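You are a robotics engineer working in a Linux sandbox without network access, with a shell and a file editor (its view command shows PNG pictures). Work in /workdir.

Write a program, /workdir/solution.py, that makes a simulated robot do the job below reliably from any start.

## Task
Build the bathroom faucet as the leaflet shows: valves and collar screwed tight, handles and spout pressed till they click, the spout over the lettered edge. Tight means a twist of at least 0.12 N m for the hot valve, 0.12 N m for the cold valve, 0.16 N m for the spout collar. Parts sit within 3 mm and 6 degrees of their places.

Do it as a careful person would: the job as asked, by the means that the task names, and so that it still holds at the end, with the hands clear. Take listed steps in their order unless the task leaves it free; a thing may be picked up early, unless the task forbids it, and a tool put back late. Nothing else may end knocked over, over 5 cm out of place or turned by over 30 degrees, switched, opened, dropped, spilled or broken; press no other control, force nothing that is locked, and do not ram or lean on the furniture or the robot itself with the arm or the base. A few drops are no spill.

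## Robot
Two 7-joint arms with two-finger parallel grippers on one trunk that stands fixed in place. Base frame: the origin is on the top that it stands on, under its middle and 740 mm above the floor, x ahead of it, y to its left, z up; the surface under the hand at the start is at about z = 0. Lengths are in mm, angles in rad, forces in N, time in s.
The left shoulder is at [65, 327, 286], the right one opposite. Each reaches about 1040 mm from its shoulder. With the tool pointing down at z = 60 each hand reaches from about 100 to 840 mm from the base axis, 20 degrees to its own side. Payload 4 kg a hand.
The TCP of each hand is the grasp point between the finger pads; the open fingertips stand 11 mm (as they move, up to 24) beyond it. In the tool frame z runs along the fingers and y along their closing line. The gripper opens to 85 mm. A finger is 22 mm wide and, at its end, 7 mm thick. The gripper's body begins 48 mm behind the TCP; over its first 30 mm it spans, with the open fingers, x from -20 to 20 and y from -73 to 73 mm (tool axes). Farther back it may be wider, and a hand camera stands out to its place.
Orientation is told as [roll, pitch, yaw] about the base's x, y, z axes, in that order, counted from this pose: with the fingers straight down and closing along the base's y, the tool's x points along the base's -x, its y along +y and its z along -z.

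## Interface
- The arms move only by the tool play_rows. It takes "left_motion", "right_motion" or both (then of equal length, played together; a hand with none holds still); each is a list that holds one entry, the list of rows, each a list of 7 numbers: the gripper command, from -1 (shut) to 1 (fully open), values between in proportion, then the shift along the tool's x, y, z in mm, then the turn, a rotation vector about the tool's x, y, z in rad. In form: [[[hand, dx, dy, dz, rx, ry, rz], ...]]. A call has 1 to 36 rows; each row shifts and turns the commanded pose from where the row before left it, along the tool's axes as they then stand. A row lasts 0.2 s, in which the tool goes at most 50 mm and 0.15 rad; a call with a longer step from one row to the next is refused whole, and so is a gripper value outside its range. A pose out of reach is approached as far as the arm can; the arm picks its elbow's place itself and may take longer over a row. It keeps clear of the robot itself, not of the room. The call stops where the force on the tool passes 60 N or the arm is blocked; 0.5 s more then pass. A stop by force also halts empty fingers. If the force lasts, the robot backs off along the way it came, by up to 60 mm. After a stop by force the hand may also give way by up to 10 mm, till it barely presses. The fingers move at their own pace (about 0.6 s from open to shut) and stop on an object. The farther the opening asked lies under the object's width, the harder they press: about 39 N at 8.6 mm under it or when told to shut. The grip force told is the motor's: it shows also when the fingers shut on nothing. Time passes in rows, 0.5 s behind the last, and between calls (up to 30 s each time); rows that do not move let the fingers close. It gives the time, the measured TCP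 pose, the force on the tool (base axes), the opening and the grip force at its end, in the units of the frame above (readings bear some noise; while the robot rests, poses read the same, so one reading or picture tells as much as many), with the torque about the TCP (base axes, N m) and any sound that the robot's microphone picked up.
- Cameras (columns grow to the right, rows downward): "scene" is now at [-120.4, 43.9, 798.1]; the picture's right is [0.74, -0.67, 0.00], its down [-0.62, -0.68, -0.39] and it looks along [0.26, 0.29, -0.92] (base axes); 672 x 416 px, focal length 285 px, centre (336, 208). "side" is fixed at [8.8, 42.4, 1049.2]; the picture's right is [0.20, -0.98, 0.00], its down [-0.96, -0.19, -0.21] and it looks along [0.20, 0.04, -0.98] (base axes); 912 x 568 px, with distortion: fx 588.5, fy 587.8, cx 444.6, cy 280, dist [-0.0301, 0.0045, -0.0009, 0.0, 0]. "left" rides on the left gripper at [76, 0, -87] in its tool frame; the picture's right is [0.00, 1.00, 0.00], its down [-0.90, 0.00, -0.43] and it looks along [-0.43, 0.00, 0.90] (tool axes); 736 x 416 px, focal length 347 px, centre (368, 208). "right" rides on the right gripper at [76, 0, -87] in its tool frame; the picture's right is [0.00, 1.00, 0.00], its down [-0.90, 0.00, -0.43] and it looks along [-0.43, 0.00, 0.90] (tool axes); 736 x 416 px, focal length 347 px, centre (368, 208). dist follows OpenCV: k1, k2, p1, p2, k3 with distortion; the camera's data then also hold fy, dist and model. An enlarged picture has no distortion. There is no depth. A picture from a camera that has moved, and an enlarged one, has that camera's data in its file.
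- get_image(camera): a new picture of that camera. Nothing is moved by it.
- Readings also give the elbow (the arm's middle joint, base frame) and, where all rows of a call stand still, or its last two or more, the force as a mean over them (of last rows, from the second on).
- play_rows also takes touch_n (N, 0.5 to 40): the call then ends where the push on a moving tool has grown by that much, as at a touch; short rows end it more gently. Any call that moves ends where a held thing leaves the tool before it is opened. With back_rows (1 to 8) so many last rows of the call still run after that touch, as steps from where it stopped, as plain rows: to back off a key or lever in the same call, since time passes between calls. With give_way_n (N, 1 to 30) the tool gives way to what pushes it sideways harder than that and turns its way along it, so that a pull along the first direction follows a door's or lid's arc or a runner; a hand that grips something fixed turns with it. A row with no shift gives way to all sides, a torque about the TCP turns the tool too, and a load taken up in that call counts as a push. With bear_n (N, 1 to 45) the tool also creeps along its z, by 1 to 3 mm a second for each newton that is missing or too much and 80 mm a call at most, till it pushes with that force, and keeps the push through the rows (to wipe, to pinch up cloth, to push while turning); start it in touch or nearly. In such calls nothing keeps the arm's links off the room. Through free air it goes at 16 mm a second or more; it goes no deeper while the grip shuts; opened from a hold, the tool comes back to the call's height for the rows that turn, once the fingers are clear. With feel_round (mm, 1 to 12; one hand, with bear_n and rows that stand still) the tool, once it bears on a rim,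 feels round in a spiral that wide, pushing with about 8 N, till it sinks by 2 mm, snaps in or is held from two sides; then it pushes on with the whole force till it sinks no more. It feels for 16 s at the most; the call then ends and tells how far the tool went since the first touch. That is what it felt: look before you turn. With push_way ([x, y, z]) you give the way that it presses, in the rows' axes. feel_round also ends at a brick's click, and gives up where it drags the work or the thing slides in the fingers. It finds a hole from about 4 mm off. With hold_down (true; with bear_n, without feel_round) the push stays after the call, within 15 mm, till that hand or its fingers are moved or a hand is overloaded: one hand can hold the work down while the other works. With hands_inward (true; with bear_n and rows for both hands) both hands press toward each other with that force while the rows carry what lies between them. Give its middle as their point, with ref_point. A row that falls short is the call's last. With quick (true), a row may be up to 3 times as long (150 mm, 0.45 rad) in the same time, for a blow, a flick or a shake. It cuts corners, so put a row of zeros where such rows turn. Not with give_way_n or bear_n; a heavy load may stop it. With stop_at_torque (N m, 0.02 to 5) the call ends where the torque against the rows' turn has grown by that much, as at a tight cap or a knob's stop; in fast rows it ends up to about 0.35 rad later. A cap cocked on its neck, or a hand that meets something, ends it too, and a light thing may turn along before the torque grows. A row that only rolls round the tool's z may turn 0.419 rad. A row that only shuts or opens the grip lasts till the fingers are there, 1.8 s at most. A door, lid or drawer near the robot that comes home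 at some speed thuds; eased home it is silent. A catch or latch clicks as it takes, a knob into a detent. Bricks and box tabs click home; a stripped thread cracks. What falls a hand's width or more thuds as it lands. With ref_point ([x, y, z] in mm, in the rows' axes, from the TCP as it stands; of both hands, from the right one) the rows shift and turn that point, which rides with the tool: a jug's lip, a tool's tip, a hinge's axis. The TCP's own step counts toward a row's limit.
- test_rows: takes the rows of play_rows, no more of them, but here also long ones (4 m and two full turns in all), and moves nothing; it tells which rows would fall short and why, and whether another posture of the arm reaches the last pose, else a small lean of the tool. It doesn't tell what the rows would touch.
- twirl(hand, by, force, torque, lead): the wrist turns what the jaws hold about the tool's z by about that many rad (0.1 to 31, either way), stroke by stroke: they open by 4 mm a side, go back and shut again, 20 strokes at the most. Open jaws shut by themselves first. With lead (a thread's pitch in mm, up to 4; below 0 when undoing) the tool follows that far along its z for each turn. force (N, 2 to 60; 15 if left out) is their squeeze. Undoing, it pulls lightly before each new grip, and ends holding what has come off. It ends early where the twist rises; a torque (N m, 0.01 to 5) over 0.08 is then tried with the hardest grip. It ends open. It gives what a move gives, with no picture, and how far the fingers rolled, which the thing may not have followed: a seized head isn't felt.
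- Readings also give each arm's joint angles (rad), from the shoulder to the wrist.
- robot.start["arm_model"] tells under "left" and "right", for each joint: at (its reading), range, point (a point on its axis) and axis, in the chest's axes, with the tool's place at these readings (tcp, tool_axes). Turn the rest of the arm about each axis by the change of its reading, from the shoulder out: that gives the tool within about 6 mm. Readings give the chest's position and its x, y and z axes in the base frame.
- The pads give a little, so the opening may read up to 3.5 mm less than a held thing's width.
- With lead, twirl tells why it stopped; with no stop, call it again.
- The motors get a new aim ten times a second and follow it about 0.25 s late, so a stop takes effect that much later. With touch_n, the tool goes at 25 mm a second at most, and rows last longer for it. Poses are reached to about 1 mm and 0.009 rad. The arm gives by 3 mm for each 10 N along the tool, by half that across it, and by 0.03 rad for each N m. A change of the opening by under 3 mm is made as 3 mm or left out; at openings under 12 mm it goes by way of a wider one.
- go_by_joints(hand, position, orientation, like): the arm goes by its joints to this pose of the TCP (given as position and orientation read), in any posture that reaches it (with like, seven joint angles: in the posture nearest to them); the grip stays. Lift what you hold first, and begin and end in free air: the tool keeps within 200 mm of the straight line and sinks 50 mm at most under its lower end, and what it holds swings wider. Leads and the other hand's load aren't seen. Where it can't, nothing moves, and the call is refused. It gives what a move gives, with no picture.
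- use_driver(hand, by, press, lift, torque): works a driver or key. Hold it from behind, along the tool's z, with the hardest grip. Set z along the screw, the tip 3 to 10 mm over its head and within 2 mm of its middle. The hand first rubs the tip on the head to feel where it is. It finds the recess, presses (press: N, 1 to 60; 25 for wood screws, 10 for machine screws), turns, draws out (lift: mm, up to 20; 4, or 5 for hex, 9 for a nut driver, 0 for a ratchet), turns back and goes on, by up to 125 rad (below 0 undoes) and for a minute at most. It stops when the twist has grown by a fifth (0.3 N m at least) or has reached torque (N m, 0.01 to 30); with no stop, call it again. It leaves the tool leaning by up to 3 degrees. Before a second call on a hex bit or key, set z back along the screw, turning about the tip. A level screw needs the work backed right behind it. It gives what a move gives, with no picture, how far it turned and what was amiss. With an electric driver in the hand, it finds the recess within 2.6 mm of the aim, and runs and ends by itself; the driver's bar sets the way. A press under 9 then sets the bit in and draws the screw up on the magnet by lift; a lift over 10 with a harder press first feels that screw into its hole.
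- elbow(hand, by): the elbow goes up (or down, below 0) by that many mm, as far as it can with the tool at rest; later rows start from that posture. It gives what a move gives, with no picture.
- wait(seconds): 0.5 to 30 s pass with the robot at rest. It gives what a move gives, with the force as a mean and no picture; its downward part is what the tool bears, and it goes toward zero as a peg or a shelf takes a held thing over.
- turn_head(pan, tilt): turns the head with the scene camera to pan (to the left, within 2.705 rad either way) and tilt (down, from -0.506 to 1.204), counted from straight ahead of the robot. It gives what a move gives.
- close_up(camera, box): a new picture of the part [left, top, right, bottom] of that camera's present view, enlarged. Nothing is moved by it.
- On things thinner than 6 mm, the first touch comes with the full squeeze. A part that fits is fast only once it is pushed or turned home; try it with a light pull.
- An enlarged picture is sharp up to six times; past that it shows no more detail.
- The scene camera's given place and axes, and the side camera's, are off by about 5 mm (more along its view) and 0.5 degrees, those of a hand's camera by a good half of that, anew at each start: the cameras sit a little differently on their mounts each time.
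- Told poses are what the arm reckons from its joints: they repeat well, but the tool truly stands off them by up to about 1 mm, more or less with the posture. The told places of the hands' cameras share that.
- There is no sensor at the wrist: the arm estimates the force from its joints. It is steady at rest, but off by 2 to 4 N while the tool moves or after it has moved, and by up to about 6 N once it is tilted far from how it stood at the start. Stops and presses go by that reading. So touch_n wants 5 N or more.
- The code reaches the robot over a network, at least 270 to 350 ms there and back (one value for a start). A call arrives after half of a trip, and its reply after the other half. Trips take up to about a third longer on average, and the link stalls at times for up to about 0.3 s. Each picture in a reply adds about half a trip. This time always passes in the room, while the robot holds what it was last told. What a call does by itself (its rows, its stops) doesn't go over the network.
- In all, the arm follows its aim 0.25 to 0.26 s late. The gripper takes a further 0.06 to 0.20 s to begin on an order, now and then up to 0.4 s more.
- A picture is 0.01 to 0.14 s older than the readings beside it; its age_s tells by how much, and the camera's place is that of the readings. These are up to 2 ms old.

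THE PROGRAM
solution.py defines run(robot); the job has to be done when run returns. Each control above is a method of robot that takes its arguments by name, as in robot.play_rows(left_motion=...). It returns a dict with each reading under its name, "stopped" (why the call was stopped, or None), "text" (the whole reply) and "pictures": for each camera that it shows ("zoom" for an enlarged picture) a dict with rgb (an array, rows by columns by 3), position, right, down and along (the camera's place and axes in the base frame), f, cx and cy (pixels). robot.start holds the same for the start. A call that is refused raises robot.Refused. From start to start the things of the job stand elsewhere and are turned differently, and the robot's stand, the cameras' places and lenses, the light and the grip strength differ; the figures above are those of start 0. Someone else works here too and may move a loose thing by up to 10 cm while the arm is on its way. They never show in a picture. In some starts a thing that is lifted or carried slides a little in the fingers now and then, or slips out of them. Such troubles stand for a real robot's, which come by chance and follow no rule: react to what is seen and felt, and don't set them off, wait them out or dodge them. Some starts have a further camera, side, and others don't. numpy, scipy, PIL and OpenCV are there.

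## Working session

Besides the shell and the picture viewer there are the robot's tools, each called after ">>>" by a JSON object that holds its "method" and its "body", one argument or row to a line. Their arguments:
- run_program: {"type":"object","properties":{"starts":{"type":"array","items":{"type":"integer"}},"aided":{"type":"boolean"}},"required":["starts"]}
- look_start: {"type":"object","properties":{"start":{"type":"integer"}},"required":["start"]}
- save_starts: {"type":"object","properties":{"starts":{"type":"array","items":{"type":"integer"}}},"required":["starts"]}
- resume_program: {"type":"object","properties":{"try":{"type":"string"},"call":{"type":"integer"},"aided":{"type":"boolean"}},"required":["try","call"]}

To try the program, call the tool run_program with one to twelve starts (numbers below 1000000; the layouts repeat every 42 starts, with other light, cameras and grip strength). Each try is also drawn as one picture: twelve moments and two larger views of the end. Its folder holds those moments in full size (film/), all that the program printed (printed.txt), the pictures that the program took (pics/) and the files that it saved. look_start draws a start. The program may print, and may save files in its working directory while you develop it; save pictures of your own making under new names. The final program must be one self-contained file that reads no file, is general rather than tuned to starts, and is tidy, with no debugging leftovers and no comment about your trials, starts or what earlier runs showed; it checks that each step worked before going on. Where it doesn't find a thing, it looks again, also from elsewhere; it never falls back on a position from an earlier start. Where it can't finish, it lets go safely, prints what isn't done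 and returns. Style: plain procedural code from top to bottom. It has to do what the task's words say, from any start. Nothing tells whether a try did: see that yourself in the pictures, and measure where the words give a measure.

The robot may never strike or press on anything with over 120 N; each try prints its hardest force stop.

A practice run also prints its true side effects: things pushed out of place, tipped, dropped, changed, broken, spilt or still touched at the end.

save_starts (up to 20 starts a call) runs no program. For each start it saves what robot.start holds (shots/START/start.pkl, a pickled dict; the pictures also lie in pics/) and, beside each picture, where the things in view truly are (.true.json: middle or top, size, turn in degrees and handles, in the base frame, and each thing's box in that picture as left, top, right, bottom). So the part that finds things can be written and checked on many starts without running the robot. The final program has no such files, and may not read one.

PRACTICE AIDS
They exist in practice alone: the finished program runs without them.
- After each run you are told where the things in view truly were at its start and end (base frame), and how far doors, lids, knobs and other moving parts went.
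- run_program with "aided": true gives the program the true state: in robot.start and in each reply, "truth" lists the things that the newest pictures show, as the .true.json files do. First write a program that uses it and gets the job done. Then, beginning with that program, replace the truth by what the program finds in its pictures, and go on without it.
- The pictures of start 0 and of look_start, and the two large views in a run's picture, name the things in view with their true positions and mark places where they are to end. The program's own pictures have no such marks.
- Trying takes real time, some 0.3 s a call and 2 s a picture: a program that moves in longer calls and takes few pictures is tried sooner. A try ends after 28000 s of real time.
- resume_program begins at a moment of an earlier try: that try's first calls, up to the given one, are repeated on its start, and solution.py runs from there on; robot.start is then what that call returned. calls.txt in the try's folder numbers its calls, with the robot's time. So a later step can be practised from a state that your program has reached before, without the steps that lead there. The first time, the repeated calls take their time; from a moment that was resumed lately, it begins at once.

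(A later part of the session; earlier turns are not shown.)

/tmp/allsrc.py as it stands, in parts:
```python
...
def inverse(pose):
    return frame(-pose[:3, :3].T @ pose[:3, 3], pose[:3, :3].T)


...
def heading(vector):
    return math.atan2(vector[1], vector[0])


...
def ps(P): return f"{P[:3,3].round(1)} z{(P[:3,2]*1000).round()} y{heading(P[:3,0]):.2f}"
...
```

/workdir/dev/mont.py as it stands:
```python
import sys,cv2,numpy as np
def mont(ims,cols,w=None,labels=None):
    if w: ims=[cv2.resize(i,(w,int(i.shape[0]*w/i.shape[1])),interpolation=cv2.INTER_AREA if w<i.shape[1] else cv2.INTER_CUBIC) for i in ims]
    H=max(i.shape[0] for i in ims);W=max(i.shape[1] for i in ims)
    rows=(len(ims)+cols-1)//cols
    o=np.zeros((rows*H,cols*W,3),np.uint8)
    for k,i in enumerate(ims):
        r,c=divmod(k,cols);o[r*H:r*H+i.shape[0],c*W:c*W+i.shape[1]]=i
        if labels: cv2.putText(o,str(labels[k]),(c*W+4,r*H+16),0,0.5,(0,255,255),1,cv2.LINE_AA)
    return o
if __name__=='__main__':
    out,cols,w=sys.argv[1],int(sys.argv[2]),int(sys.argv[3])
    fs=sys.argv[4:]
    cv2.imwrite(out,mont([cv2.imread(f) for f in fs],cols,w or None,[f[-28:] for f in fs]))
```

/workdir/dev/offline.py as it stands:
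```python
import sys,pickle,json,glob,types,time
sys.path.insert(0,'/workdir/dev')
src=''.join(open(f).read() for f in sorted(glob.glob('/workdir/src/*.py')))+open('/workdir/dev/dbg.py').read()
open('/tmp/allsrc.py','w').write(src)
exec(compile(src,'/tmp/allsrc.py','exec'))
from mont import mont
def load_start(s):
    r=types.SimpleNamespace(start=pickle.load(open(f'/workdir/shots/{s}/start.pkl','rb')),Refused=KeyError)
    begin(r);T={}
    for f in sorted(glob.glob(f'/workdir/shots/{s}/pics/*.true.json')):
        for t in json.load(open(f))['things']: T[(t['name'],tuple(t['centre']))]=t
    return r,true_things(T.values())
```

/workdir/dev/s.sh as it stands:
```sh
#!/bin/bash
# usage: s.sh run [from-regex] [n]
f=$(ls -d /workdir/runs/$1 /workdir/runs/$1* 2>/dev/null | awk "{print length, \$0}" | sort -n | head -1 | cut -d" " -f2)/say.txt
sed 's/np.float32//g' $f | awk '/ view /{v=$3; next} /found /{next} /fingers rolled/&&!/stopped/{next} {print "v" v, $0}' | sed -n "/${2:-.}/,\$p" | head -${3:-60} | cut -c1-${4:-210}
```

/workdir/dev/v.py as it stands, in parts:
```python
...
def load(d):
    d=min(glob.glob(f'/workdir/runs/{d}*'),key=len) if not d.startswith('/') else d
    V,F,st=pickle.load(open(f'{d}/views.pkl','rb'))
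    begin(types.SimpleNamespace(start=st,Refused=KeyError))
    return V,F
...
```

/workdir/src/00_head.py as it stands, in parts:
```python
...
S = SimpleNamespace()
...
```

```bash
cd /workdir; grep -l POSTURE runs/025*/say.txt; grep -h POSTURE runs/025*/say.txt | head; cat dev/dbg.py; cat dev/v.py; cat dev/build.sh
```

```text
runs/025_start12/say.txt
runs/025_start3/say.txt
195   POSTURE from [-0.05  0.96  0.01  1.57  0.04  1.62  0.03] like [-2.03  0.04 -1.04  2.43 -0.44  0.95  2.34] got [-1.81  0.02 -0.81  2.44 -0.47  0.95  2.36] 3
1668   POSTURE from [-0.15 -0.09 -0.05  2.19 -0.12  1.06  1.73] like [ 1.93 -0.01 -0.07  2.2  -0.05  1.43  0.79] got [ 1.36  0.01 -0.63  2.19 -0.04  1.44  0.79] 3
1671   POSTURE from [ 1.36  0.01 -0.63  2.19 -0.04  1.44  0.79] like [ 1.75  0.03 -0.54  2.26  0.03  1.3   0.36] got [ 1.52  0.04 -0.77  2.25  0.04  1.3   0.36] 3
1751   POSTURE from [ 1.11  0.14 -0.03  2.05 -0.53  0.98  1.78] like [ 0.97 -0.03  0.81  2.11 -0.22  1.18  2.3 ] got [ 0.68 -0.02  0.52  2.1  -0.24  1.19  2.32] 2
1776   POSTURE from [ 0.12 -0.08  0.12  2.28  0.23  1.34 -2.71] like [ 1.93 -0.02 -0.14  2.08  0.07  1.41 -2.12] got [ 1.47 -0.01 -0.6   2.06  0.08  1.41 -2.12] 3
2643   POSTURE from [ 0.69 -0.49 -0.29  1.46  0.4   1.34  1.06] like [ 0.53 -0.9  -0.37  1.56  0.55  1.4   2.32] got [ 1.03 -0.7  -0.58  1.55  0.96  1.79  1.93] 1
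2663   POSTURE from [ 1.23  0.17 -0.01  1.02 -0.    1.42  0.13] like [ 1.46 -0.04  0.73  1.47  0.63  1.53  0.69] got [ 1.17 -0.03  0.47  1.46  0.6   1.52  0.7 ] 3


import pickle
GRAINS['spout end'] = GRAINS['spout']
np.set_printoptions(precision=2, suppress=True, linewidth=170)
def extra(r):
    return ' | '.join(l for l in r['text'].split('\n') if not l.startswith(('clock', 'left_', 'right_', 'chest', 'head', 'left joints', 'right joints', 'truth')))
def brief(h, tag=''):
    r = S.now
    print(tag, f"t{r['clock']:.1f} p{r[h+'_position']} o{r[h+'_orientation']} F{r[h+'_force']} T{r[h+'_ft_torque']} w{r[h+'_gripper_width']} g{r[h+'_grip_force']} q7={joints(h)[6]}", extra(r))
def truth(name):
    return [t for t in S.robot.get_image(camera='scene')['truth'] if t['name'] == name]
def true_things(T):
    things = {}
    for t in T:
        n, c, yaw = t['name'], np.array(t['centre']), math.radians(t['yaw'])
        if n.endswith('valve'):
            tl = math.radians(t['tilt']); a = np.array([math.sin(yaw)*math.sin(tl), -math.cos(yaw)*math.sin(tl), math.cos(tl)])
            yy = unit(np.cross(Z, a)) if tl > .1 else Y; things[n] = frame(c - 26*a - [0, 0, .5], np.c_[np.cross(yy, a), yy, a])
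        elif n == 'valve cover': things['second cover' if 'first cover' in things else 'first cover'] = flat(*c[:2])
        elif n.endswith('handle'): things[n.split()[0] + ' handle'] = flat(*c[:2])
        elif n == 'spout collar': things['collar'] = flat(*c[:2])
        elif n == 'plug rod': things['rod'] = flat(*c[:2], 0, 4)
        elif n == 'faucet spout': things['spout'] = flat(*c[:2], yaw - math.pi/2, 5) @ frame((-34, 0, 0))
        elif n == 'leaflet': things[n] = flat(*c[:2], yaw + math.pi/2) @ frame((-96, 0, 0))
        else: things[n] = flat(*c[:2], yaw + math.pi/2)
    if 'valve block' in things:
        things['plate'] = things['valve block'] @ frame((40, -235, 0)); things['wall'] = things['plate'] @ frame((470, 0, 0))
    return things
def ps(P): return f"{P[:3,3].round(1)} z{(P[:3,2]*1000).round()} y{heading(P[:3,0]):.2f}"
LINES=[]
def say(*a, quiet=False):
    LINES.append(f"{S.now['clock']:.0f} " + ' '.join(f'{x:.2f}' if isinstance(x, float) else str(x) for x in a))
    if getattr(S, 'loud', 0): print(LINES[-1])
VIEWS=[]; FOUND=[]
def _log(name, view, found=0):
    if not getattr(S, 'saving', 0): return
    if found == 0:
        view.n = len(VIEWS); say('   view', view.n, name)
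        VIEWS.append(dict(tag=name, pose=view.pose, tool=getattr(view, 'tool', None), f=view.f, middle=view.middle, jpg=cv2.imencode('.jpg', view.rgb[..., ::-1], [1, 95])[1], things=dict(S.things), q={h: joints(h) for h in HANDS}, w={h: opening(h) for h in HANDS}, mount=dict(S.mount), clock=S.now['clock'], held=S.held and dict(vars(S.held)), hiding=view.hiding, toppled=set(S.toppled), table=getattr(S, 'table', None), plates=dict(S.plates), offsets={h: list(o) for h, o in S.offsets.items()}, done=list(S.done), head_error=S.head_error, fences=S.fences, truth=S.now.get('truth'), last_seen=dict(S.last_seen)))
    elif found is not None:
        FOUND.append(dict(name=name, n=view.n, cam=view.pose, **{k: v for k, v in vars(found).items()}))
        if getattr(found, 'quality', 0) > .25: say('     found', name, round(found.quality, 2), middle_of(name, found.pose).round())
S.log = _log
NOTES=[]
def note(what, **k):
    NOTES.append(dict(what=what, clock=S.now['clock'], things=dict(S.things), q={h: joints(h) for h in HANDS}, w={h: opening(h) for h in HANDS}, held=S.held and dict(vars(S.held)), **k)); say('   note', len(NOTES) - 1, what)
_call = call
def call(control, **a):
    r = _call(control, **a); t = extra(r); t = re.sub(r'stops so far[^|]*', '', t)
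    odd = re.search('leant|thud|crack|left the tool|out of reach|blocked|fell short', t) or (r.get('stopped') and control != 'twirl' and 'as was asked' not in t)
    if odd: say('ODD', control, {k: v for k, v in a.items() if 'motion' not in k and k not in ('position', 'orientation', 'like')}, t[:200])
    return r
_run = run
def run(robot):
    import time
    S.saving = 1; t = time.process_time()
    try: _run(robot)
    except Exception:
        import traceback; say('CRASH', traceback.format_exc()); print('CRASH', traceback.format_exc().split('\n')[-2])
    finally:
        say('cpu', time.process_time() - t)
        open('say.txt', 'w').write('\n'.join(LINES))
        pickle.dump((VIEWS, FOUND, {k: ({c: dict(p, rgb=p['rgb'].shape) for c, p in v.items()} if k == 'pictures' else v) for k, v in S.robot.start.items()}), open('views.pkl', 'wb'))
        pickle.dump(NOTES, open('notes.pkl', 'wb'))
from offline import *
def load(d):
    d=min(glob.glob(f'/workdir/runs/{d}*'),key=len) if not d.startswith('/') else d
    V,F,st=pickle.load(open(f'{d}/views.pkl','rb'))
    begin(types.SimpleNamespace(start=st,Refused=KeyError))
    return V,F
def restore(l):
    rgb=cv2.imdecode(l['jpg'],1)[...,::-1].copy(); p=l['pose']
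    v=view_of(dict(position=p[:3,3],right=p[:3,0],down=p[:3,1],along=p[:3,2],f=l['f'],rgb=rgb,cx=l['middle'][0]+.5,cy=l['middle'][1]+.5))
    v.tool=l['tool']; v.hiding=l['hiding']
    S.now=dict(S.now)
    for h in HANDS: S.now[h+'_joint angles']=l['q'][h]; S.now[h+'_gripper_width']=l['w'][h]
    S.things=dict(l['things']); S.mount=dict(l['mount']); S.toppled=set(l['toppled']); S.table=l['table']
    S.held=l['held'] and SimpleNamespace(**l['held'])
    if l['tool'] is not None: S.aim[l['tag']]=l['tool']
    return v
def draw(im,v,n,pose,col=(255,0,255),cam=None):
    if cam is not None: v=SimpleNamespace(**{**vars(v),'pose':cam})
    P,_=outline(kind_of(n),apply(inverse(pose),v.pose[:3,3])); P=apply(pose,P); P=P[unhidden(P,v.pose[:3,3],solids_of(n,pose))]
    for w in project(v,P):
        if abs(w).max()<5000: cv2.circle(im,(int(w[0]*16),int(w[1]*16)),16,col,-1,cv2.LINE_AA,4)
def save(ims,cols=2,w=None,labels=None,out='/workdir/view/a.png'):
    cv2.imwrite(out,mont([i[...,::-1].copy() for i in ims],cols,w,labels))
if __name__=='__main__':
    V,F=load(sys.argv[1]); ims=[]; ks=[int(k) for k in sys.argv[2].split(',')]
    for k in ks:
        v=restore(V[k]); im=v.rgb.copy(); any_=False
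        if 'raw' not in sys.argv:
          for f in F:
            if f['n']==k and f.get('quality',1)>=0: draw(im,v,f['name'],f['pose'],cam=f['cam']); any_=True
          if not any_ and 'plate' in S.things: draw(im,v,'plate',S.things['plate'],(255,255,0))
        ims.append(im)
    save(ims,2 if len(ims)<5 else 3,None if len(ims)<5 else 600,ks)
#!/bin/bash
# usage: build.sh [extra files]
cd /workdir; cat src/*.py "$@" > solution.py; python3 -m py_compile solution.py
```

```bash
cd /workdir; dev/s.sh 025_start4 " rod " 75 230
```

```text
v102 1171 rod [760.8  -9.4   5.1] z[   0.    0. 1000.] y0.00 ('right', 0.79, True)
v104 1180   seen [761.2  -9.2   4.9] z[   0.    0. 1000.] y0.00 off [0.52 0.  ]
v105 1198     track rod [0.94 0.99 0.79 0.96 0.88 0.98] 0.99 [5.91 0.7  5.01] [-0.01  0.11 -0.  ]
v106 1198   plate 0.06 [0.18 0.18 0.08]
v106 1203   lowered 31.00 [ 2.4 -2.   1.5]
v107 1206     track rod [0.95 0.96 0.87 0.95 0.67 0.84] 0.95 [-0.47 -0.08 -0.39] [ 0.   -0.01 -0.  ]
v108 1206   plate 0.06 [0.05 0.41 0.11]
v108 1212   lowered 0.40 [ 0.1 -3.4  1.8]
v109 1214     track rod [0.37 0.29 0.4  0.39 0.33 0.26] 0.37 [ 0.12 -0.03 -0.05] [ 0.  0. -0.]
v109 1214   seat 0.37 0.20 0.83 [38.  -0.1 38. ] z[  -0.   -0. 1000.] y-0.00
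v110 1229     track rod [0.17 0.45 0.15 0.33 0.3  0.27] 0.45 [1.62 0.64 0.94] [-0.01 -0.01  0.  ]
v110 1229   seat 0.45 0.40 1.00 [38.6 -1.6 38.9] z[  15.    9. 1000.] y-0.00
v111 1231     track rod [0.17 0.3  0.44 0.44 0.18 0.16] 0.44 [ 0.98  0.23 -2.81] [-0.01  0.   -0.  ]
v111 1231   seat 0.44 0.34 1.00 [38.2 -1.  35.2] z[  15.   -5. 1000.] y0.00
v112 1234     track rod [0.18 0.39 0.52 0.24 0.17 0.19] 0.52 [-0.17  0.6   1.81] [-0.02  0.02  0.  ]
v112 1234   seat 0.52 0.31 1.00 [38.6  0.2 39.8] z[  16.  -17. 1000.] y0.00
v113 1237     track rod [0.11 0.24 0.44 0.41 0.16 0.32] 0.44 [0.56 1.22 1.22] [-0.    0.01  0.  ]
v113 1237   seat 0.44 0.34 1.00 [39.2 -0.6 39.2] z[   5.   -6. 1000.] y0.00
v114 1241     track rod [0.18 0.33 0.25 0.39 0.13 0.1 ] 0.39 [1.24 0.57 2.78] [-0.02 -0.    0.  ]
v114 1241   seat 0.39 0.36 1.00 [38.6 -1.2 40.8] z[  17.    4. 1000.] y-0.00
v115 1243     track rod [0.16 0.52 0.41 0.38 0.17] 0.52 [ 0.86  0.29 -0.32] [-0.02  0.01  0.  ]
v115 1243   seat 0.52 0.36 1.00 [38.3 -0.9 37.7] z[  24.   -9. 1000.] y0.00
v120 1279 rod [749.1 197.9   2.3] z[-991. -107.   80.] y-3.03 ('left', 0.79, True)
v122 1290 rod [682.3 310.6   2.5] z[-910. -408.   80.] y-2.72 ('right', 0.79, True)
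v124 1316 rod [554.5 348.2   2.4] z[ 977. -197.   80.] y-0.20 ('left', -0.26, False)
v124 1340 ODD go_by_joints {'hand': 'left'} | stopped (left hand): the force on the tool passed its limit at 66 N (the readings are from after the stop); the commanded pose is now the measured one
v124 1340 TROUBLE rod the left arm was stopped: stopped (left hand): the force on the tool passed its limit at 66 N (the readings are from after the stop); the commanded pose is now the measured one
v124 1340 rod [554.5 348.2   2.4] z[ 977. -197.   80.] y-0.20 ('left', -0.26, False)
v124 1344 ODD go_by_joints {'hand': 'left'} | stopped (left hand): the force on the tool passed its limit at 90 N (the readings are from after the stop); the commanded pose is now the measured one
v124 1344 TROUBLE rod the left arm was stopped: stopped (left hand): the force on the tool passed its limit at 90 N (the readings are from after the stop); the commanded pose is now the measured one
v124 1344 rod [554.5 348.2   2.4] z[ 977. -197.   80.] y-0.20 ('left', -0.26, False)
v124 1348 ODD go_by_joints {'hand': 'left'} | stopped (left hand): the force on the tool passed its limit at 87 N (the readings are from after the stop); the commanded pose is now the measured one
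v124 1348 TROUBLE rod the left arm was stopped: stopped (left hand): the force on the tool passed its limit at 87 N (the readings are from after the stop); the commanded pose is now the measured one
v124 1348 rod [554.5 348.2   2.4] z[ 977. -197.   80.] y-0.20 ('left', -0.26, False)
v124 1352 ODD go_by_joints {'hand': 'left'} | stopped (left hand): the force on the tool passed its limit at 78 N (the readings are from after the stop); the commanded pose is now the measured one
v124 1352 TROUBLE rod the left arm was stopped: stopped (left hand): the force on the tool passed its limit at 78 N (the readings are from after the stop); the commanded pose is now the measured one
v124 1352 rod [554.5 348.2   2.4] z[ 977. -197.   80.] y-0.20 ('left', -0.26, False)
v124 1357 ODD go_by_joints {'hand': 'left'} | stopped (left hand): the force on the tool passed its limit at 72 N (the readings are from after the stop); the commanded pose is now the measured one
v124 1357 TROUBLE rod the left arm was stopped: stopped (left hand): the force on the tool passed its limit at 72 N (the readings are from after the stop); the commanded pose is now the measured one
v124 1357 rod [554.5 348.2   2.4] z[ 977. -197.   80.] y-0.20 ('left', -0.26, False)
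v124 1360 ODD go_by_joints {'hand': 'left'} | stopped (left hand): the force on the tool passed its limit at 73 N (the readings are from after the stop); the commanded pose is now the measured one
v124 1360 TROUBLE rod the left arm was stopped: stopped (left hand): the force on the tool passed its limit at 73 N (the readings are from after the stop); the commanded pose is now the measured one
v124 1360 rod [554.5 348.2   2.4] z[ 977. -197.   80.] y-0.20 ('left', -0.26, False)
v124 1363 ODD go_by_joints {'hand': 'left'} | stopped (left hand): the force on the tool passed its limit at 85 N (the readings are from after the stop); the commanded pose is now the measured one
v124 1363 TROUBLE rod the left arm was stopped: stopped (left hand): the force on the tool passed its limit at 85 N (the readings are from after the stop); the commanded pose is now the measured one
v124 1363 rod [554.5 348.2   2.4] z[ 977. -197.   80.] y-0.20 ('left', -0.26, False)
v124 1366 ODD go_by_joints {'hand': 'left'} | stopped (left hand): the force on the tool passed its limit at 92 N (the readings are from after the stop); the commanded pose is now the measured one
v124 1366 TROUBLE rod the left arm was stopped: stopped (left hand): the force on the tool passed its limit at 92 N (the readings are from after the stop); the commanded pose is now the measured one
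v124 1366 rod [554.5 348.2   2.4] z[ 977. -197.   80.] y-0.20 ('left', -0.26, False)
v124 1369 ODD go_by_joints {'hand': 'left'} | stopped (left hand): the force on the tool passed its limit at 87 N (the readings are from after the stop); the commanded pose is now the measured one
v124 1369 TROUBLE rod the left arm was stopped: stopped (left hand): the force on the tool passed its limit at 87 N (the readings are from after the stop); the commanded pose is now the measured one
v124 1369 rod [554.5 348.2   2.4] z[ 977. -197.   80.] y-0.20 ('left', -0.26, False)
v124 1372 ODD go_by_joints {'hand': 'left'} | stopped (left hand): the force on the tool passed its limit at 86 N (the readings are from after the stop); the commanded pose is now the measured one
v124 1372 TROUBLE rod the left arm was stopped: stopped (left hand): the force on the tool passed its limit at 86 N (the readings are from after the stop); the commanded pose is now the measured one
v124 1372 rod [554.5 348.2   2.4] z[ 977. -197.   80.] y-0.20 ('left', -0.26, False)
v124 1376 ODD go_by_joints {'hand': 'left'} | stopped (left hand): the force on the tool passed its limit at 73 N (the readings are from after the stop); the commanded pose is now the measured one
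v124 1376 TROUBLE rod the left arm was stopped: stopped (left hand): the force on the tool passed its limit at 73 N (the readings are from after the stop); the commanded pose is now the measured one
v124 1376 rod [554.5 348.2   2.4] z[ 977. -197.   80.] y-0.20 ('left', -0.26, False)
v124 1379 ODD go_by_joints {'hand': 'left'} | stopped (left hand): the force on the tool passed its limit at 83 N (the readings are from after the stop); the commanded pose is now the measured one
v124 1379 TROUBLE rod the left arm was stopped: stopped (left hand): the force on the tool passed its limit at 83 N (the readings are from after the stop); the commanded pose is now the measured one
v124 1379 rod [554.5 348.2   2.4] z[ 977. -197.   80.] y-0.20 ('left', -0.26, False)
v124 1382 ODD go_by_joints {'hand': 'left'} | stopped (left hand): the force on the tool passed its limit at 86 N (the readings are from after the stop); the commanded pose is now the measured one
v124 1382 TROUBLE rod the left arm was stopped: stopped (left hand): the force on the tool passed its limit at 86 N (the readings are from after the stop); the commanded pose is now the measured one
v124 1382 rod [554.5 348.2   2.4] z[ 977. -197.   80.] y-0.20 ('left', -0.26, False)
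v124 1385 ODD go_by_joints {'hand': 'left'} | stopped (left hand): the force on the tool passed its limit at 68 N (the readings are from after the stop); the commanded pose is now the measured one
v124 1385 TROUBLE rod the left arm was stopped: stopped (left hand): the force on the tool passed its limit at 68 N (the readings are from after the stop); the commanded pose is now the measured one
v124 1385 rod [554.5 348.2   2.4] z[ 977. -197.   80.] y-0.20 ('left', -0.26, False)
v124 1388 ODD go_by_joints {'hand': 'left'} | stopped (left hand): the force on the tool passed its limit at 87 N (the readings are from after the stop); the commanded pose is now the measured one
v124 1388 TROUBLE rod the left arm was stopped: stopped (left hand): the force on the tool passed its limit at 87 N (the readings are from after the stop); the commanded pose is now the measured one
v124 1388 rod [554.5 348.2   2.4] z[ 977. -197.   80.] y-0.20 ('left', -0.26, False)
v124 1391 ODD go_by_joints {'hand': 'left'} | stopped (left hand): the force on the tool passed its limit at 83 N (the readings are from after the stop); the commanded pose is now the measured one
v124 1391 TROUBLE rod the left arm was stopped: stopped (left hand): the force on the tool passed its limit at 83 N (the readings are from after the stop); the commanded pose is now the measured one
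v124 1391 rod [554.5 348.2   2.4] z[ 977. -197.   80.] y-0.20 ('left', -0.26, False)
v124 1394 ODD go_by_joints {'hand': 'left'} | stopped (left hand): the force on the tool passed its limit at 90 N (the readings are from after the stop); the commanded pose is now the measured one
v124 1394 TROUBLE rod the left arm was stopped: stopped (left hand): the force on the tool passed its limit at 90 N (the readings are from after the stop); the commanded pose is now the measured one
```

```bash
cd /workdir/dev; python3 v.py 025_start4 105,106,109,120,122,124
```

```text
(no output)
```

View /workdir/view/a.png

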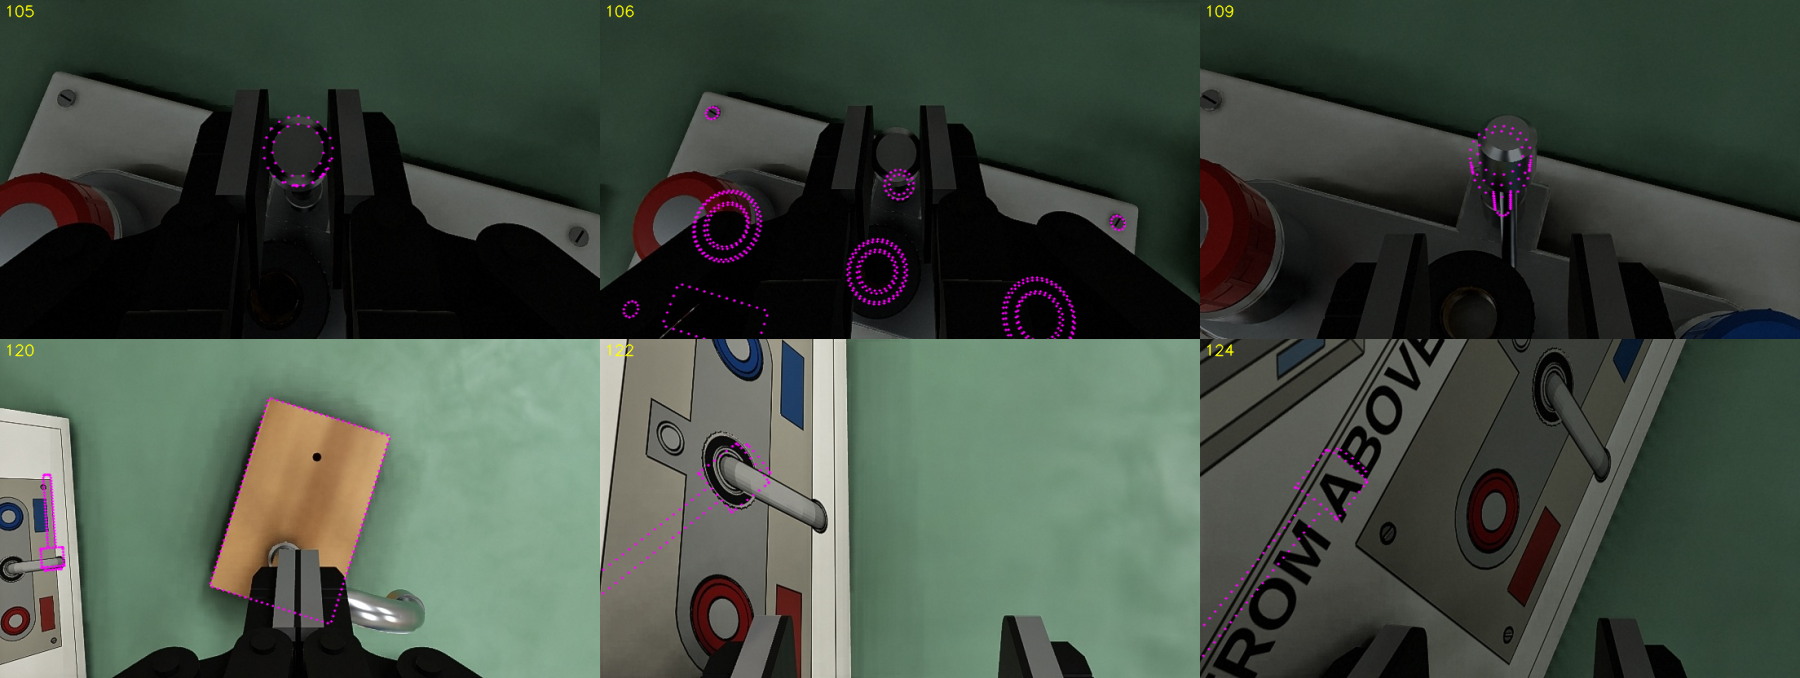

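```bash
cd /workdir/dev; cat offline.py | head -40; cat > q1.py <<'E'
from v import *
for d in sorted(glob.glob('/workdir/runs/025_*'))+sorted(glob.glob('/workdir/runs/024_*')):
    V,F=load(d); s=int(d.split('start')[-1])
    th=V[-1]['things']
    T=load_start(s)
    T=T if isinstance(T,dict) else S.things
    print(d[-12:], [ (n, ps(th[n]) if n in th else None, ps(T[n]) if n in T else None) for n in ('leaflet',)], [round(f['quality'],2) for f in F if f['name']=='leaflet'])
E
python3 q1.py
```

```text
import sys,pickle,json,glob,types,time
sys.path.insert(0,'/workdir/dev')
src=''.join(open(f).read() for f in sorted(glob.glob('/workdir/src/*.py')))+open('/workdir/dev/dbg.py').read()
open('/tmp/allsrc.py','w').write(src)
exec(compile(src,'/tmp/allsrc.py','exec'))
from mont import mont
def load_start(s):
    r=types.SimpleNamespace(start=pickle.load(open(f'/workdir/shots/{s}/start.pkl','rb')),Refused=KeyError)
    begin(r);T={}
    for f in sorted(glob.glob(f'/workdir/shots/{s}/pics/*.true.json')):
        for t in json.load(open(f))['things']: T[(t['name'],tuple(t['centre']))]=t
    return r,true_things(T.values())
s/025_start1 [('leaflet', '[563.1  16.5  -0. ] z[   0.    0. 1000.] y0.01', None)] [np.float64(0.61), np.float64(0.69)]
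/025_start11 [('leaflet', '[493.4 164.9   0.6] z[   0.    0. 1000.] y0.08', None)] [np.float64(0.75), np.float64(0.65)]
/025_start12 [('leaflet', '[514.8 336.4   0.5] z[   0.    0. 1000.] y0.04', None)] [np.float64(0.76), np.float64(0.72)]
s/025_start2 [('leaflet', '[519.   52.9   0.2] z[   0.    0. 1000.] y-0.03', None)] [np.float64(0.43), np.float64(0.65)]
s/025_start3 [('leaflet', '[443.7 221.3   0.1] z[   0.    0. 1000.] y1.44', None)] [np.float64(0.6), np.float64(0.46)]
/025_start33 [('leaflet', '[501.4 131.5  -1.3] z[   0.    0. 1000.] y0.01', None)] [np.float64(0.77), np.float64(0.64)]
s/025_start4 [('leaflet', '[954.1 297.9   0.4] z[   0.    0. 1000.] y2.21', None)] [np.float64(0.23), np.float64(0.69)]
/025_start41 [('leaflet', '[450.7 211.3   0.6] z[   0.    0. 1000.] y1.58', None)] [np.float64(0.58), np.float64(0.59)]
s/025_start7 [('leaflet', '[571.1 119.5  -0.9] z[   0.    0. 1000.] y-0.12', None)] [np.float64(0.43), np.float64(0.66)]
s/025_start9 [('leaflet', '[534.8 278.8  -0.1] z[   0.    0. 1000.] y0.02', None)] [np.float64(0.76), np.float64(0.72)]
s/024_start0 [('leaflet', '[450.  205.8   0.1] z[   0.    0. 1000.] y-0.01', None)] [np.float64(0.69), np.float64(0.69)]
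s/024_start1 [('leaflet', '[563.   16.1  -0.5] z[   0.    0. 1000.] y0.01', None)] [np.float64(0.61), np.float64(0.68)]
/024_start18 [('leaflet', '[451.  166.7   0.3] z[   0.    0. 1000.] y0.01', None)] [np.float64(0.67), np.float64(0.71)]
/024_start21 [('leaflet', '[441.3 262.9   0.8] z[   0.    0. 1000.] y-0.03', None)] [np.float64(0.59), np.float64(0.68)]
s/024_start3 [('leaflet', '[443.3 221.2  -0. ] z[   0.    0. 1000.] y1.44', None)] [np.float64(0.59), np.float64(0.45)]
/024_start30 [('leaflet', '[ 520.8 -150.4   -0.9] z[   0.    0. 1000.] y0.17', None)] [np.float64(0.64), np.float64(0.71)]
s/024_start4 [('leaflet', '[962.  303.1  -0. ] z[   0.    0. 1000.] y2.21', None)] [np.float64(0.23), np.float64(0.69)]
s/024_start5 [('leaflet', '[520.7 241.5  -0.4] z[   0.    0. 1000.] y-0.12', None)] [np.float64(0.56), np.float64(0.67)]
```

```bash
cd /workdir/dev; cat > q1.py <<'E'
from v import *
for s in range(42):
    r,T=load_start(s)
    P=inverse(T['plate'])@T['leaflet'] if 'leaflet' in T and 'plate' in T else None
    print(s, None if P is None else (P[:2,3].round(), round(heading(P[:3,0]),2)), end=' | ')
V,F=load('025_start4')
print([(f['n'],ps(f['pose']),round(f['quality'],2)) for f in F if f['name']=='leaflet'])
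r,T=load_start(4); print(ps(T['leaflet']),ps(T['plate']))
E
python3 q1.py; python3 v.py 025_start4 0,1,2,3
```

```text
0 (array([230., -23.]), 0.0) | 1 (array([259., -65.]), 0.02) | 2 (array([212., -26.]), -0.03) | 3 (array([248., -64.]), -0.12) | 4 (array([ 216., -115.]), 0.07) | 5 (array([216.,  61.]), -0.12) | 6 (array([244.,  -1.]), 0.12) | 7 (array([246.,  43.]), -0.1) | 8 (array([232.,   5.]), 0.0) | 9 (array([230.,  50.]), 0.02) | 10 (array([263.,   2.]), 0.0) | 11 (array([237.,  29.]), 0.1) | 12 (array([249.,  56.]), 0.03) | 13 None | 14 None | 15 (array([237.,  39.]), -0.03) | 16 (array([226., -66.]), 0.1) | 17 (array([200.,  60.]), 0.05) | 18 (array([241., -64.]), 0.0) | 19 (array([246.,  44.]), -0.09) | 20 (array([247., -43.]), 0.03) | 21 (array([171.,  33.]), -0.03) | 22 None | 23 (array([236., -94.]), 0.03) | 24 (array([256.,  63.]), -0.02) | 25 (array([222., -72.]), -0.19) | 26 (array([242.,  50.]), 0.03) | 27 (array([244.,  53.]), 0.05) | 28 (array([224., -33.]), 0.17) | 29 None | 30 (array([ 211., -131.]), 0.17) | 31 None | 32 None | 33 (array([241., 105.]), -0.02) | 34 (array([239., 102.]), -0.16) | 35 (array([250., 101.]), 0.02) | 36 (array([226., -10.]), 0.05) | 37 (array([240., -68.]), -0.09) | 38 None | 39 (array([250., -44.]), -0.07) | 40 (array([226.,  -2.]), -0.1) | 41 (array([243.,  22.]), 0.02) | [(0, '[ 383.  -123.    -0.6] z[   0.    0. 1000.] y1.56', np.float64(0.23)), (2, '[948.9 301.8   0.1] z[   0.    0. 1000.] y2.22', np.float64(0.69))]
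[584.7 168.2   0. ] z[   0.    0. 1000.] y1.64 [470. -48.   0.] z[   0.    0. 1000.] y1.57
```

View /workdir/view/a.png

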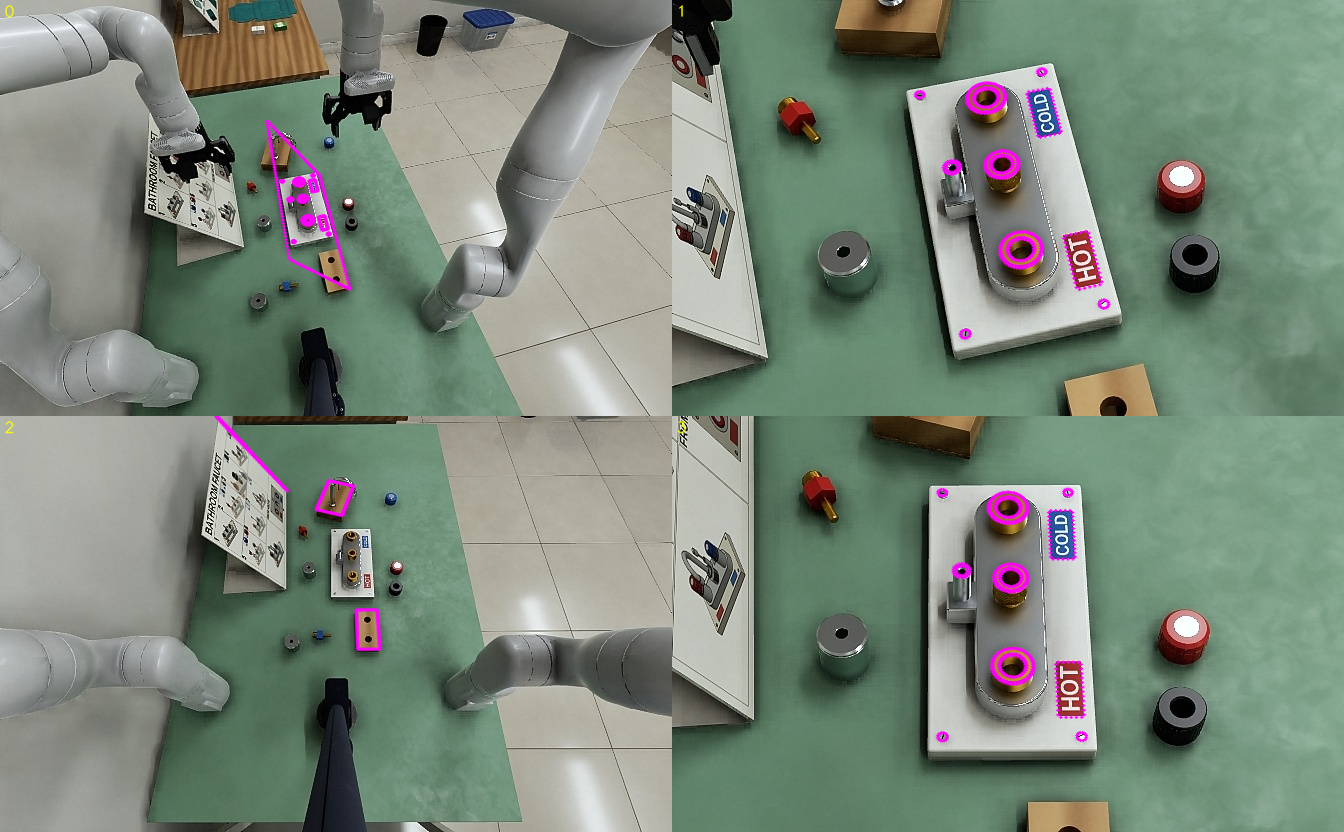

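```bash
cd /workdir
dev/s.sh 025_start1 " cold valve" 14 170; echo; dev/s.sh 025_start9 " cold valve" 12 170; echo; dev/s.sh 024_start1 " cold valve" 16 250; echo; dev/s.sh 025_start3 " spout " 30 200
```

```text
v20 300 cold valve [161.2 311.8  10.9] z[-425. -905.    0.] y-2.01 None
v20 300   drag right [ 31.82 -31.82   0.  ] 0.30
v24 325 cold valve [160.3 312.1  10.9] z[-403. -915.    0.] y-1.99 None
v24 325   drag right [ 31.82 -31.82   0.  ] 0.30
v28 342 cold valve [159.3 314.4  11.1] z[-408. -913.    0.] y-1.99 None
v28 342   drag right [ 31.82 -31.82   0.  ] 0.30
v32 360 cold valve [159.1 316.2  11.3] z[-411. -912.    0.] y-1.99 None
v32 360   drag right [ 31.82 -31.82   0.  ] 0.30
v36 377 cold valve [158.9 317.1  11.7] z[-419. -908.    0.] y-2.00 None
v36 377   drag right [ 11.65 -43.47   0.  ] 0.30
v40 396 cold valve [157.8 321.2  11.5] z[-421. -907.    0.] y-2.01 None
v40 396   drag right [ 31.82 -31.82   0.  ] 0.30
v44 416 cold valve [156.2 319.2  10.8] z[-406. -914.    0.] y-1.99 None
v44 416   drag right [38.97 22.5   0.  ] 0.30

v29 341 cold valve [132.5 279.8  10.4] z[-393. -919.    0.] y-1.98 None
v29 341   drag right [ 31.82 -31.82   0.  ] 0.30
v33 364 cold valve [131.6 282.7  10.7] z[-378. -926.    0.] y-1.96 None
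v33 364   drag right [ 31.82 -31.82   0.  ] 0.30
v37 380 cold valve [131.6 284.4  11.7] z[-374. -927.    0.] y-1.95 None
v37 380   drag right [ 31.82 -31.82   0.  ] 0.30
v41 396 cold valve [130.8 286.6  11.4] z[-373. -928.    0.] y-1.95 None
v41 396   drag right [ 38.97 -22.5    0.  ] 0.30
v45 413 cold valve [130.7 289.6  11.7] z[-374. -927.    0.] y-1.95 None
v45 413   drag right [ 22.5  -38.97   0.  ] 0.30
v49 442 cold valve [129.9 292.   12.3] z[-376. -927.    0.] y-1.96 None
v49 442   drag right [ 22.5  -38.97   0.  ] 0.30

v20 301 cold valve [160.3 311.2  11.8] z[-415. -910.    0.] y-2.00 None
v20 301   drag right [ 31.82 -31.82   0.  ] 0.30
v22 320 ODD play_rows {'touch_n': 6} stopped in row 1 (right hand): the force on the tool changed by as much as was asked; the commanded pose now lies on the row's line, as far along as the tool got
v22 322 ODD play_rows {'bear_n': 7} stops so far: 1, the hardest at 60 N | stopped in row 8 (right hand): the force on the tool passed its limit at 60 N (the readings are from after the stop); the commanded pose is now the measured one
v24 325 cold valve [166.6 303.1  11.7] z[-513. -858.    0.] y-2.11 None
v24 325   drag right [ 38.97 -22.5    0.  ] 0.30
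v26 337 ODD play_rows {'touch_n': 6} stops so far: 1, the hardest at 60 N | stopped in row 1 (right hand): the force on the tool changed by as much as was asked; the commanded pose now lies on the row's line, as far along as the tool got
v28 343 cold valve [174.3 300.9  11.6] z[-499. -866.    0.] y-2.09 ('left', 0.92, False)
v30 364   seen [173.5 300.8  12. ] z[-490. -872.    0.] y-2.08 off [0.68 0.01]
v30 382 ODD play_rows {'touch_n': 6} stops so far: 1, the hardest at 60 N | stopped in row 1 (left hand): the force on the tool changed by as much as was asked; the commanded pose now lies on the row's line, as far along as the tool got
v30 385 cold valve [484.1  66.6  11.5] z[-256. -967.   -2.] y-2.37 ('left', 0.52, True)
v32 404   seen [484.9  67.1  10.5] z[-269. -963.    0.] y-1.84 off [0.76 0.01]
v33 426     track cold valve [0.72 0.69 0.73 0.72 0.67 0.57] 0.81 [-2.17  0.31  2.19] [-0.   -0.05 -0.  ]
v34 426   plate 0.75835705 [ 0.16 -0.69 -0.14]
v34 431 ODD play_rows {'touch_n': 6} stops so far: 1, the hardest at 60 N | stopped in row 1 (left hand): the force on the tool changed by as much as was asked; the commanded pose now lies on the row's line, as far along as the tool got
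v34 431   lowered 6.30 [ 1.2 -2.8 -2. ]

v81 1048 spout [588.5   3.5   5. ] z[   0.    0. 1000.] y-2.02 ('right', 0, True)
v83 1056   seen [587.5   1.9   5.1] z[   0.    0. 1000.] y-1.96 off [1.83 0.06]
v83 1066 TROUBLE spout the spout has slipped out
v83 1067 ODD go_by_joints {'hand': 'right'} stopped (right hand): the held thing left the tool; the commanded pose is now the measured one
v105 1164 spout [489.7  42.4  16.9] z[ 109. -973.  205.] y0.01 None
v105 1164   drag left [ 31.82 -31.82   0.  ] 0
v109 1190 spout [490.7  40.7  29.3] z[ 106. -994.  -40.] y0.11 None
v109 1190   drag left [ 22.5  -38.97   0.  ] 0
v113 1213 spout [491.7  40.   29.6] z[ 104. -993.  -52.] y0.11 None
v113 1213   drag left [ 22.5  -38.97   0.  ] 0
v117 1235 spout [491.8  39.9  27.2] z[ 108. -993.  -44.] y0.11 None
v117 1235   drag left [ 31.82 -31.82   0.  ] 0
v121 1256 spout [501.5  38.4  30.6] z[  63. -987. -150.] y0.07 None
v121 1256   drag right [ 22.5  -38.97   0.  ] 0
v125 1287 spout [512.9  46.8  10.9] z[  -11. -1000.     0.] y-0.01 None
v125 1287   drag right [ 11.65 -43.47   0.  ] 0
v129 1308 spout [515.6  39.4  10.8] z[    1. -1000.     0.] y0.00 None
v129 1308   drag right [ -0. -45.   0.] 0
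v133 1330 spout [516.4  38.4  11.1] z[   -1. -1000.     0.] y-0.00 None
v133 1330   drag left [ -0. -45.   0.] 0
v137 1370 spout [518.5  35.5   9.1] z[  -19. -1000.     0.] y-0.02 None
v137 1370   drag left [ -0. -45.   0.] 0
v141 1392 spout [518.1  35.3  10.1] z[  -20. -1000.     0.] y-0.02 None
v141 1392   drag right [ -0. -45.   0.] 0
v145 1431 spout [519.3  36.2   9.4] z[  -15. -1000.     0.] y-0.02 None
v145 1431   drag right [ -0. -45.   0.] 0
v149 1453 spout [521.6  19.2   9.5] z[   13. -1000.     0.] y0.01 ('right', 0.79, True)
v151 1462   seen [519.6  19.    9.3] z[   31. -1000.     0.] y0.03 off [0.44 0.02]
v151 1472 TROUBLE spout the jaws missed the spout
v161 1526 spout [501.   18.1  36.5] z[  48. -997.  -64.] y0.04 None
```

```bash
cd /workdir/dev; python3 v.py 025_start1 21,22 >/dev/null; cp ../view/a.png ../view/b.png; python3 v.py 025_start3 82,106,110,126,150,162; python3 - <<'E'
import cv2, numpy as np
a=cv2.imread('/workdir/view/a.png'); b=cv2.imread('/workdir/view/b.png')
b=cv2.resize(b,(a.shape[1]*2//3,int(b.shape[0]*a.shape[1]*2/3/b.shape[1])))
b=np.pad(b,((0,0),(0,a.shape[1]-b.shape[1]),(0,0)))
cv2.imwrite('/workdir/view/a.png',np.vstack([b,a]))
E
```

```text
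(no output)
```

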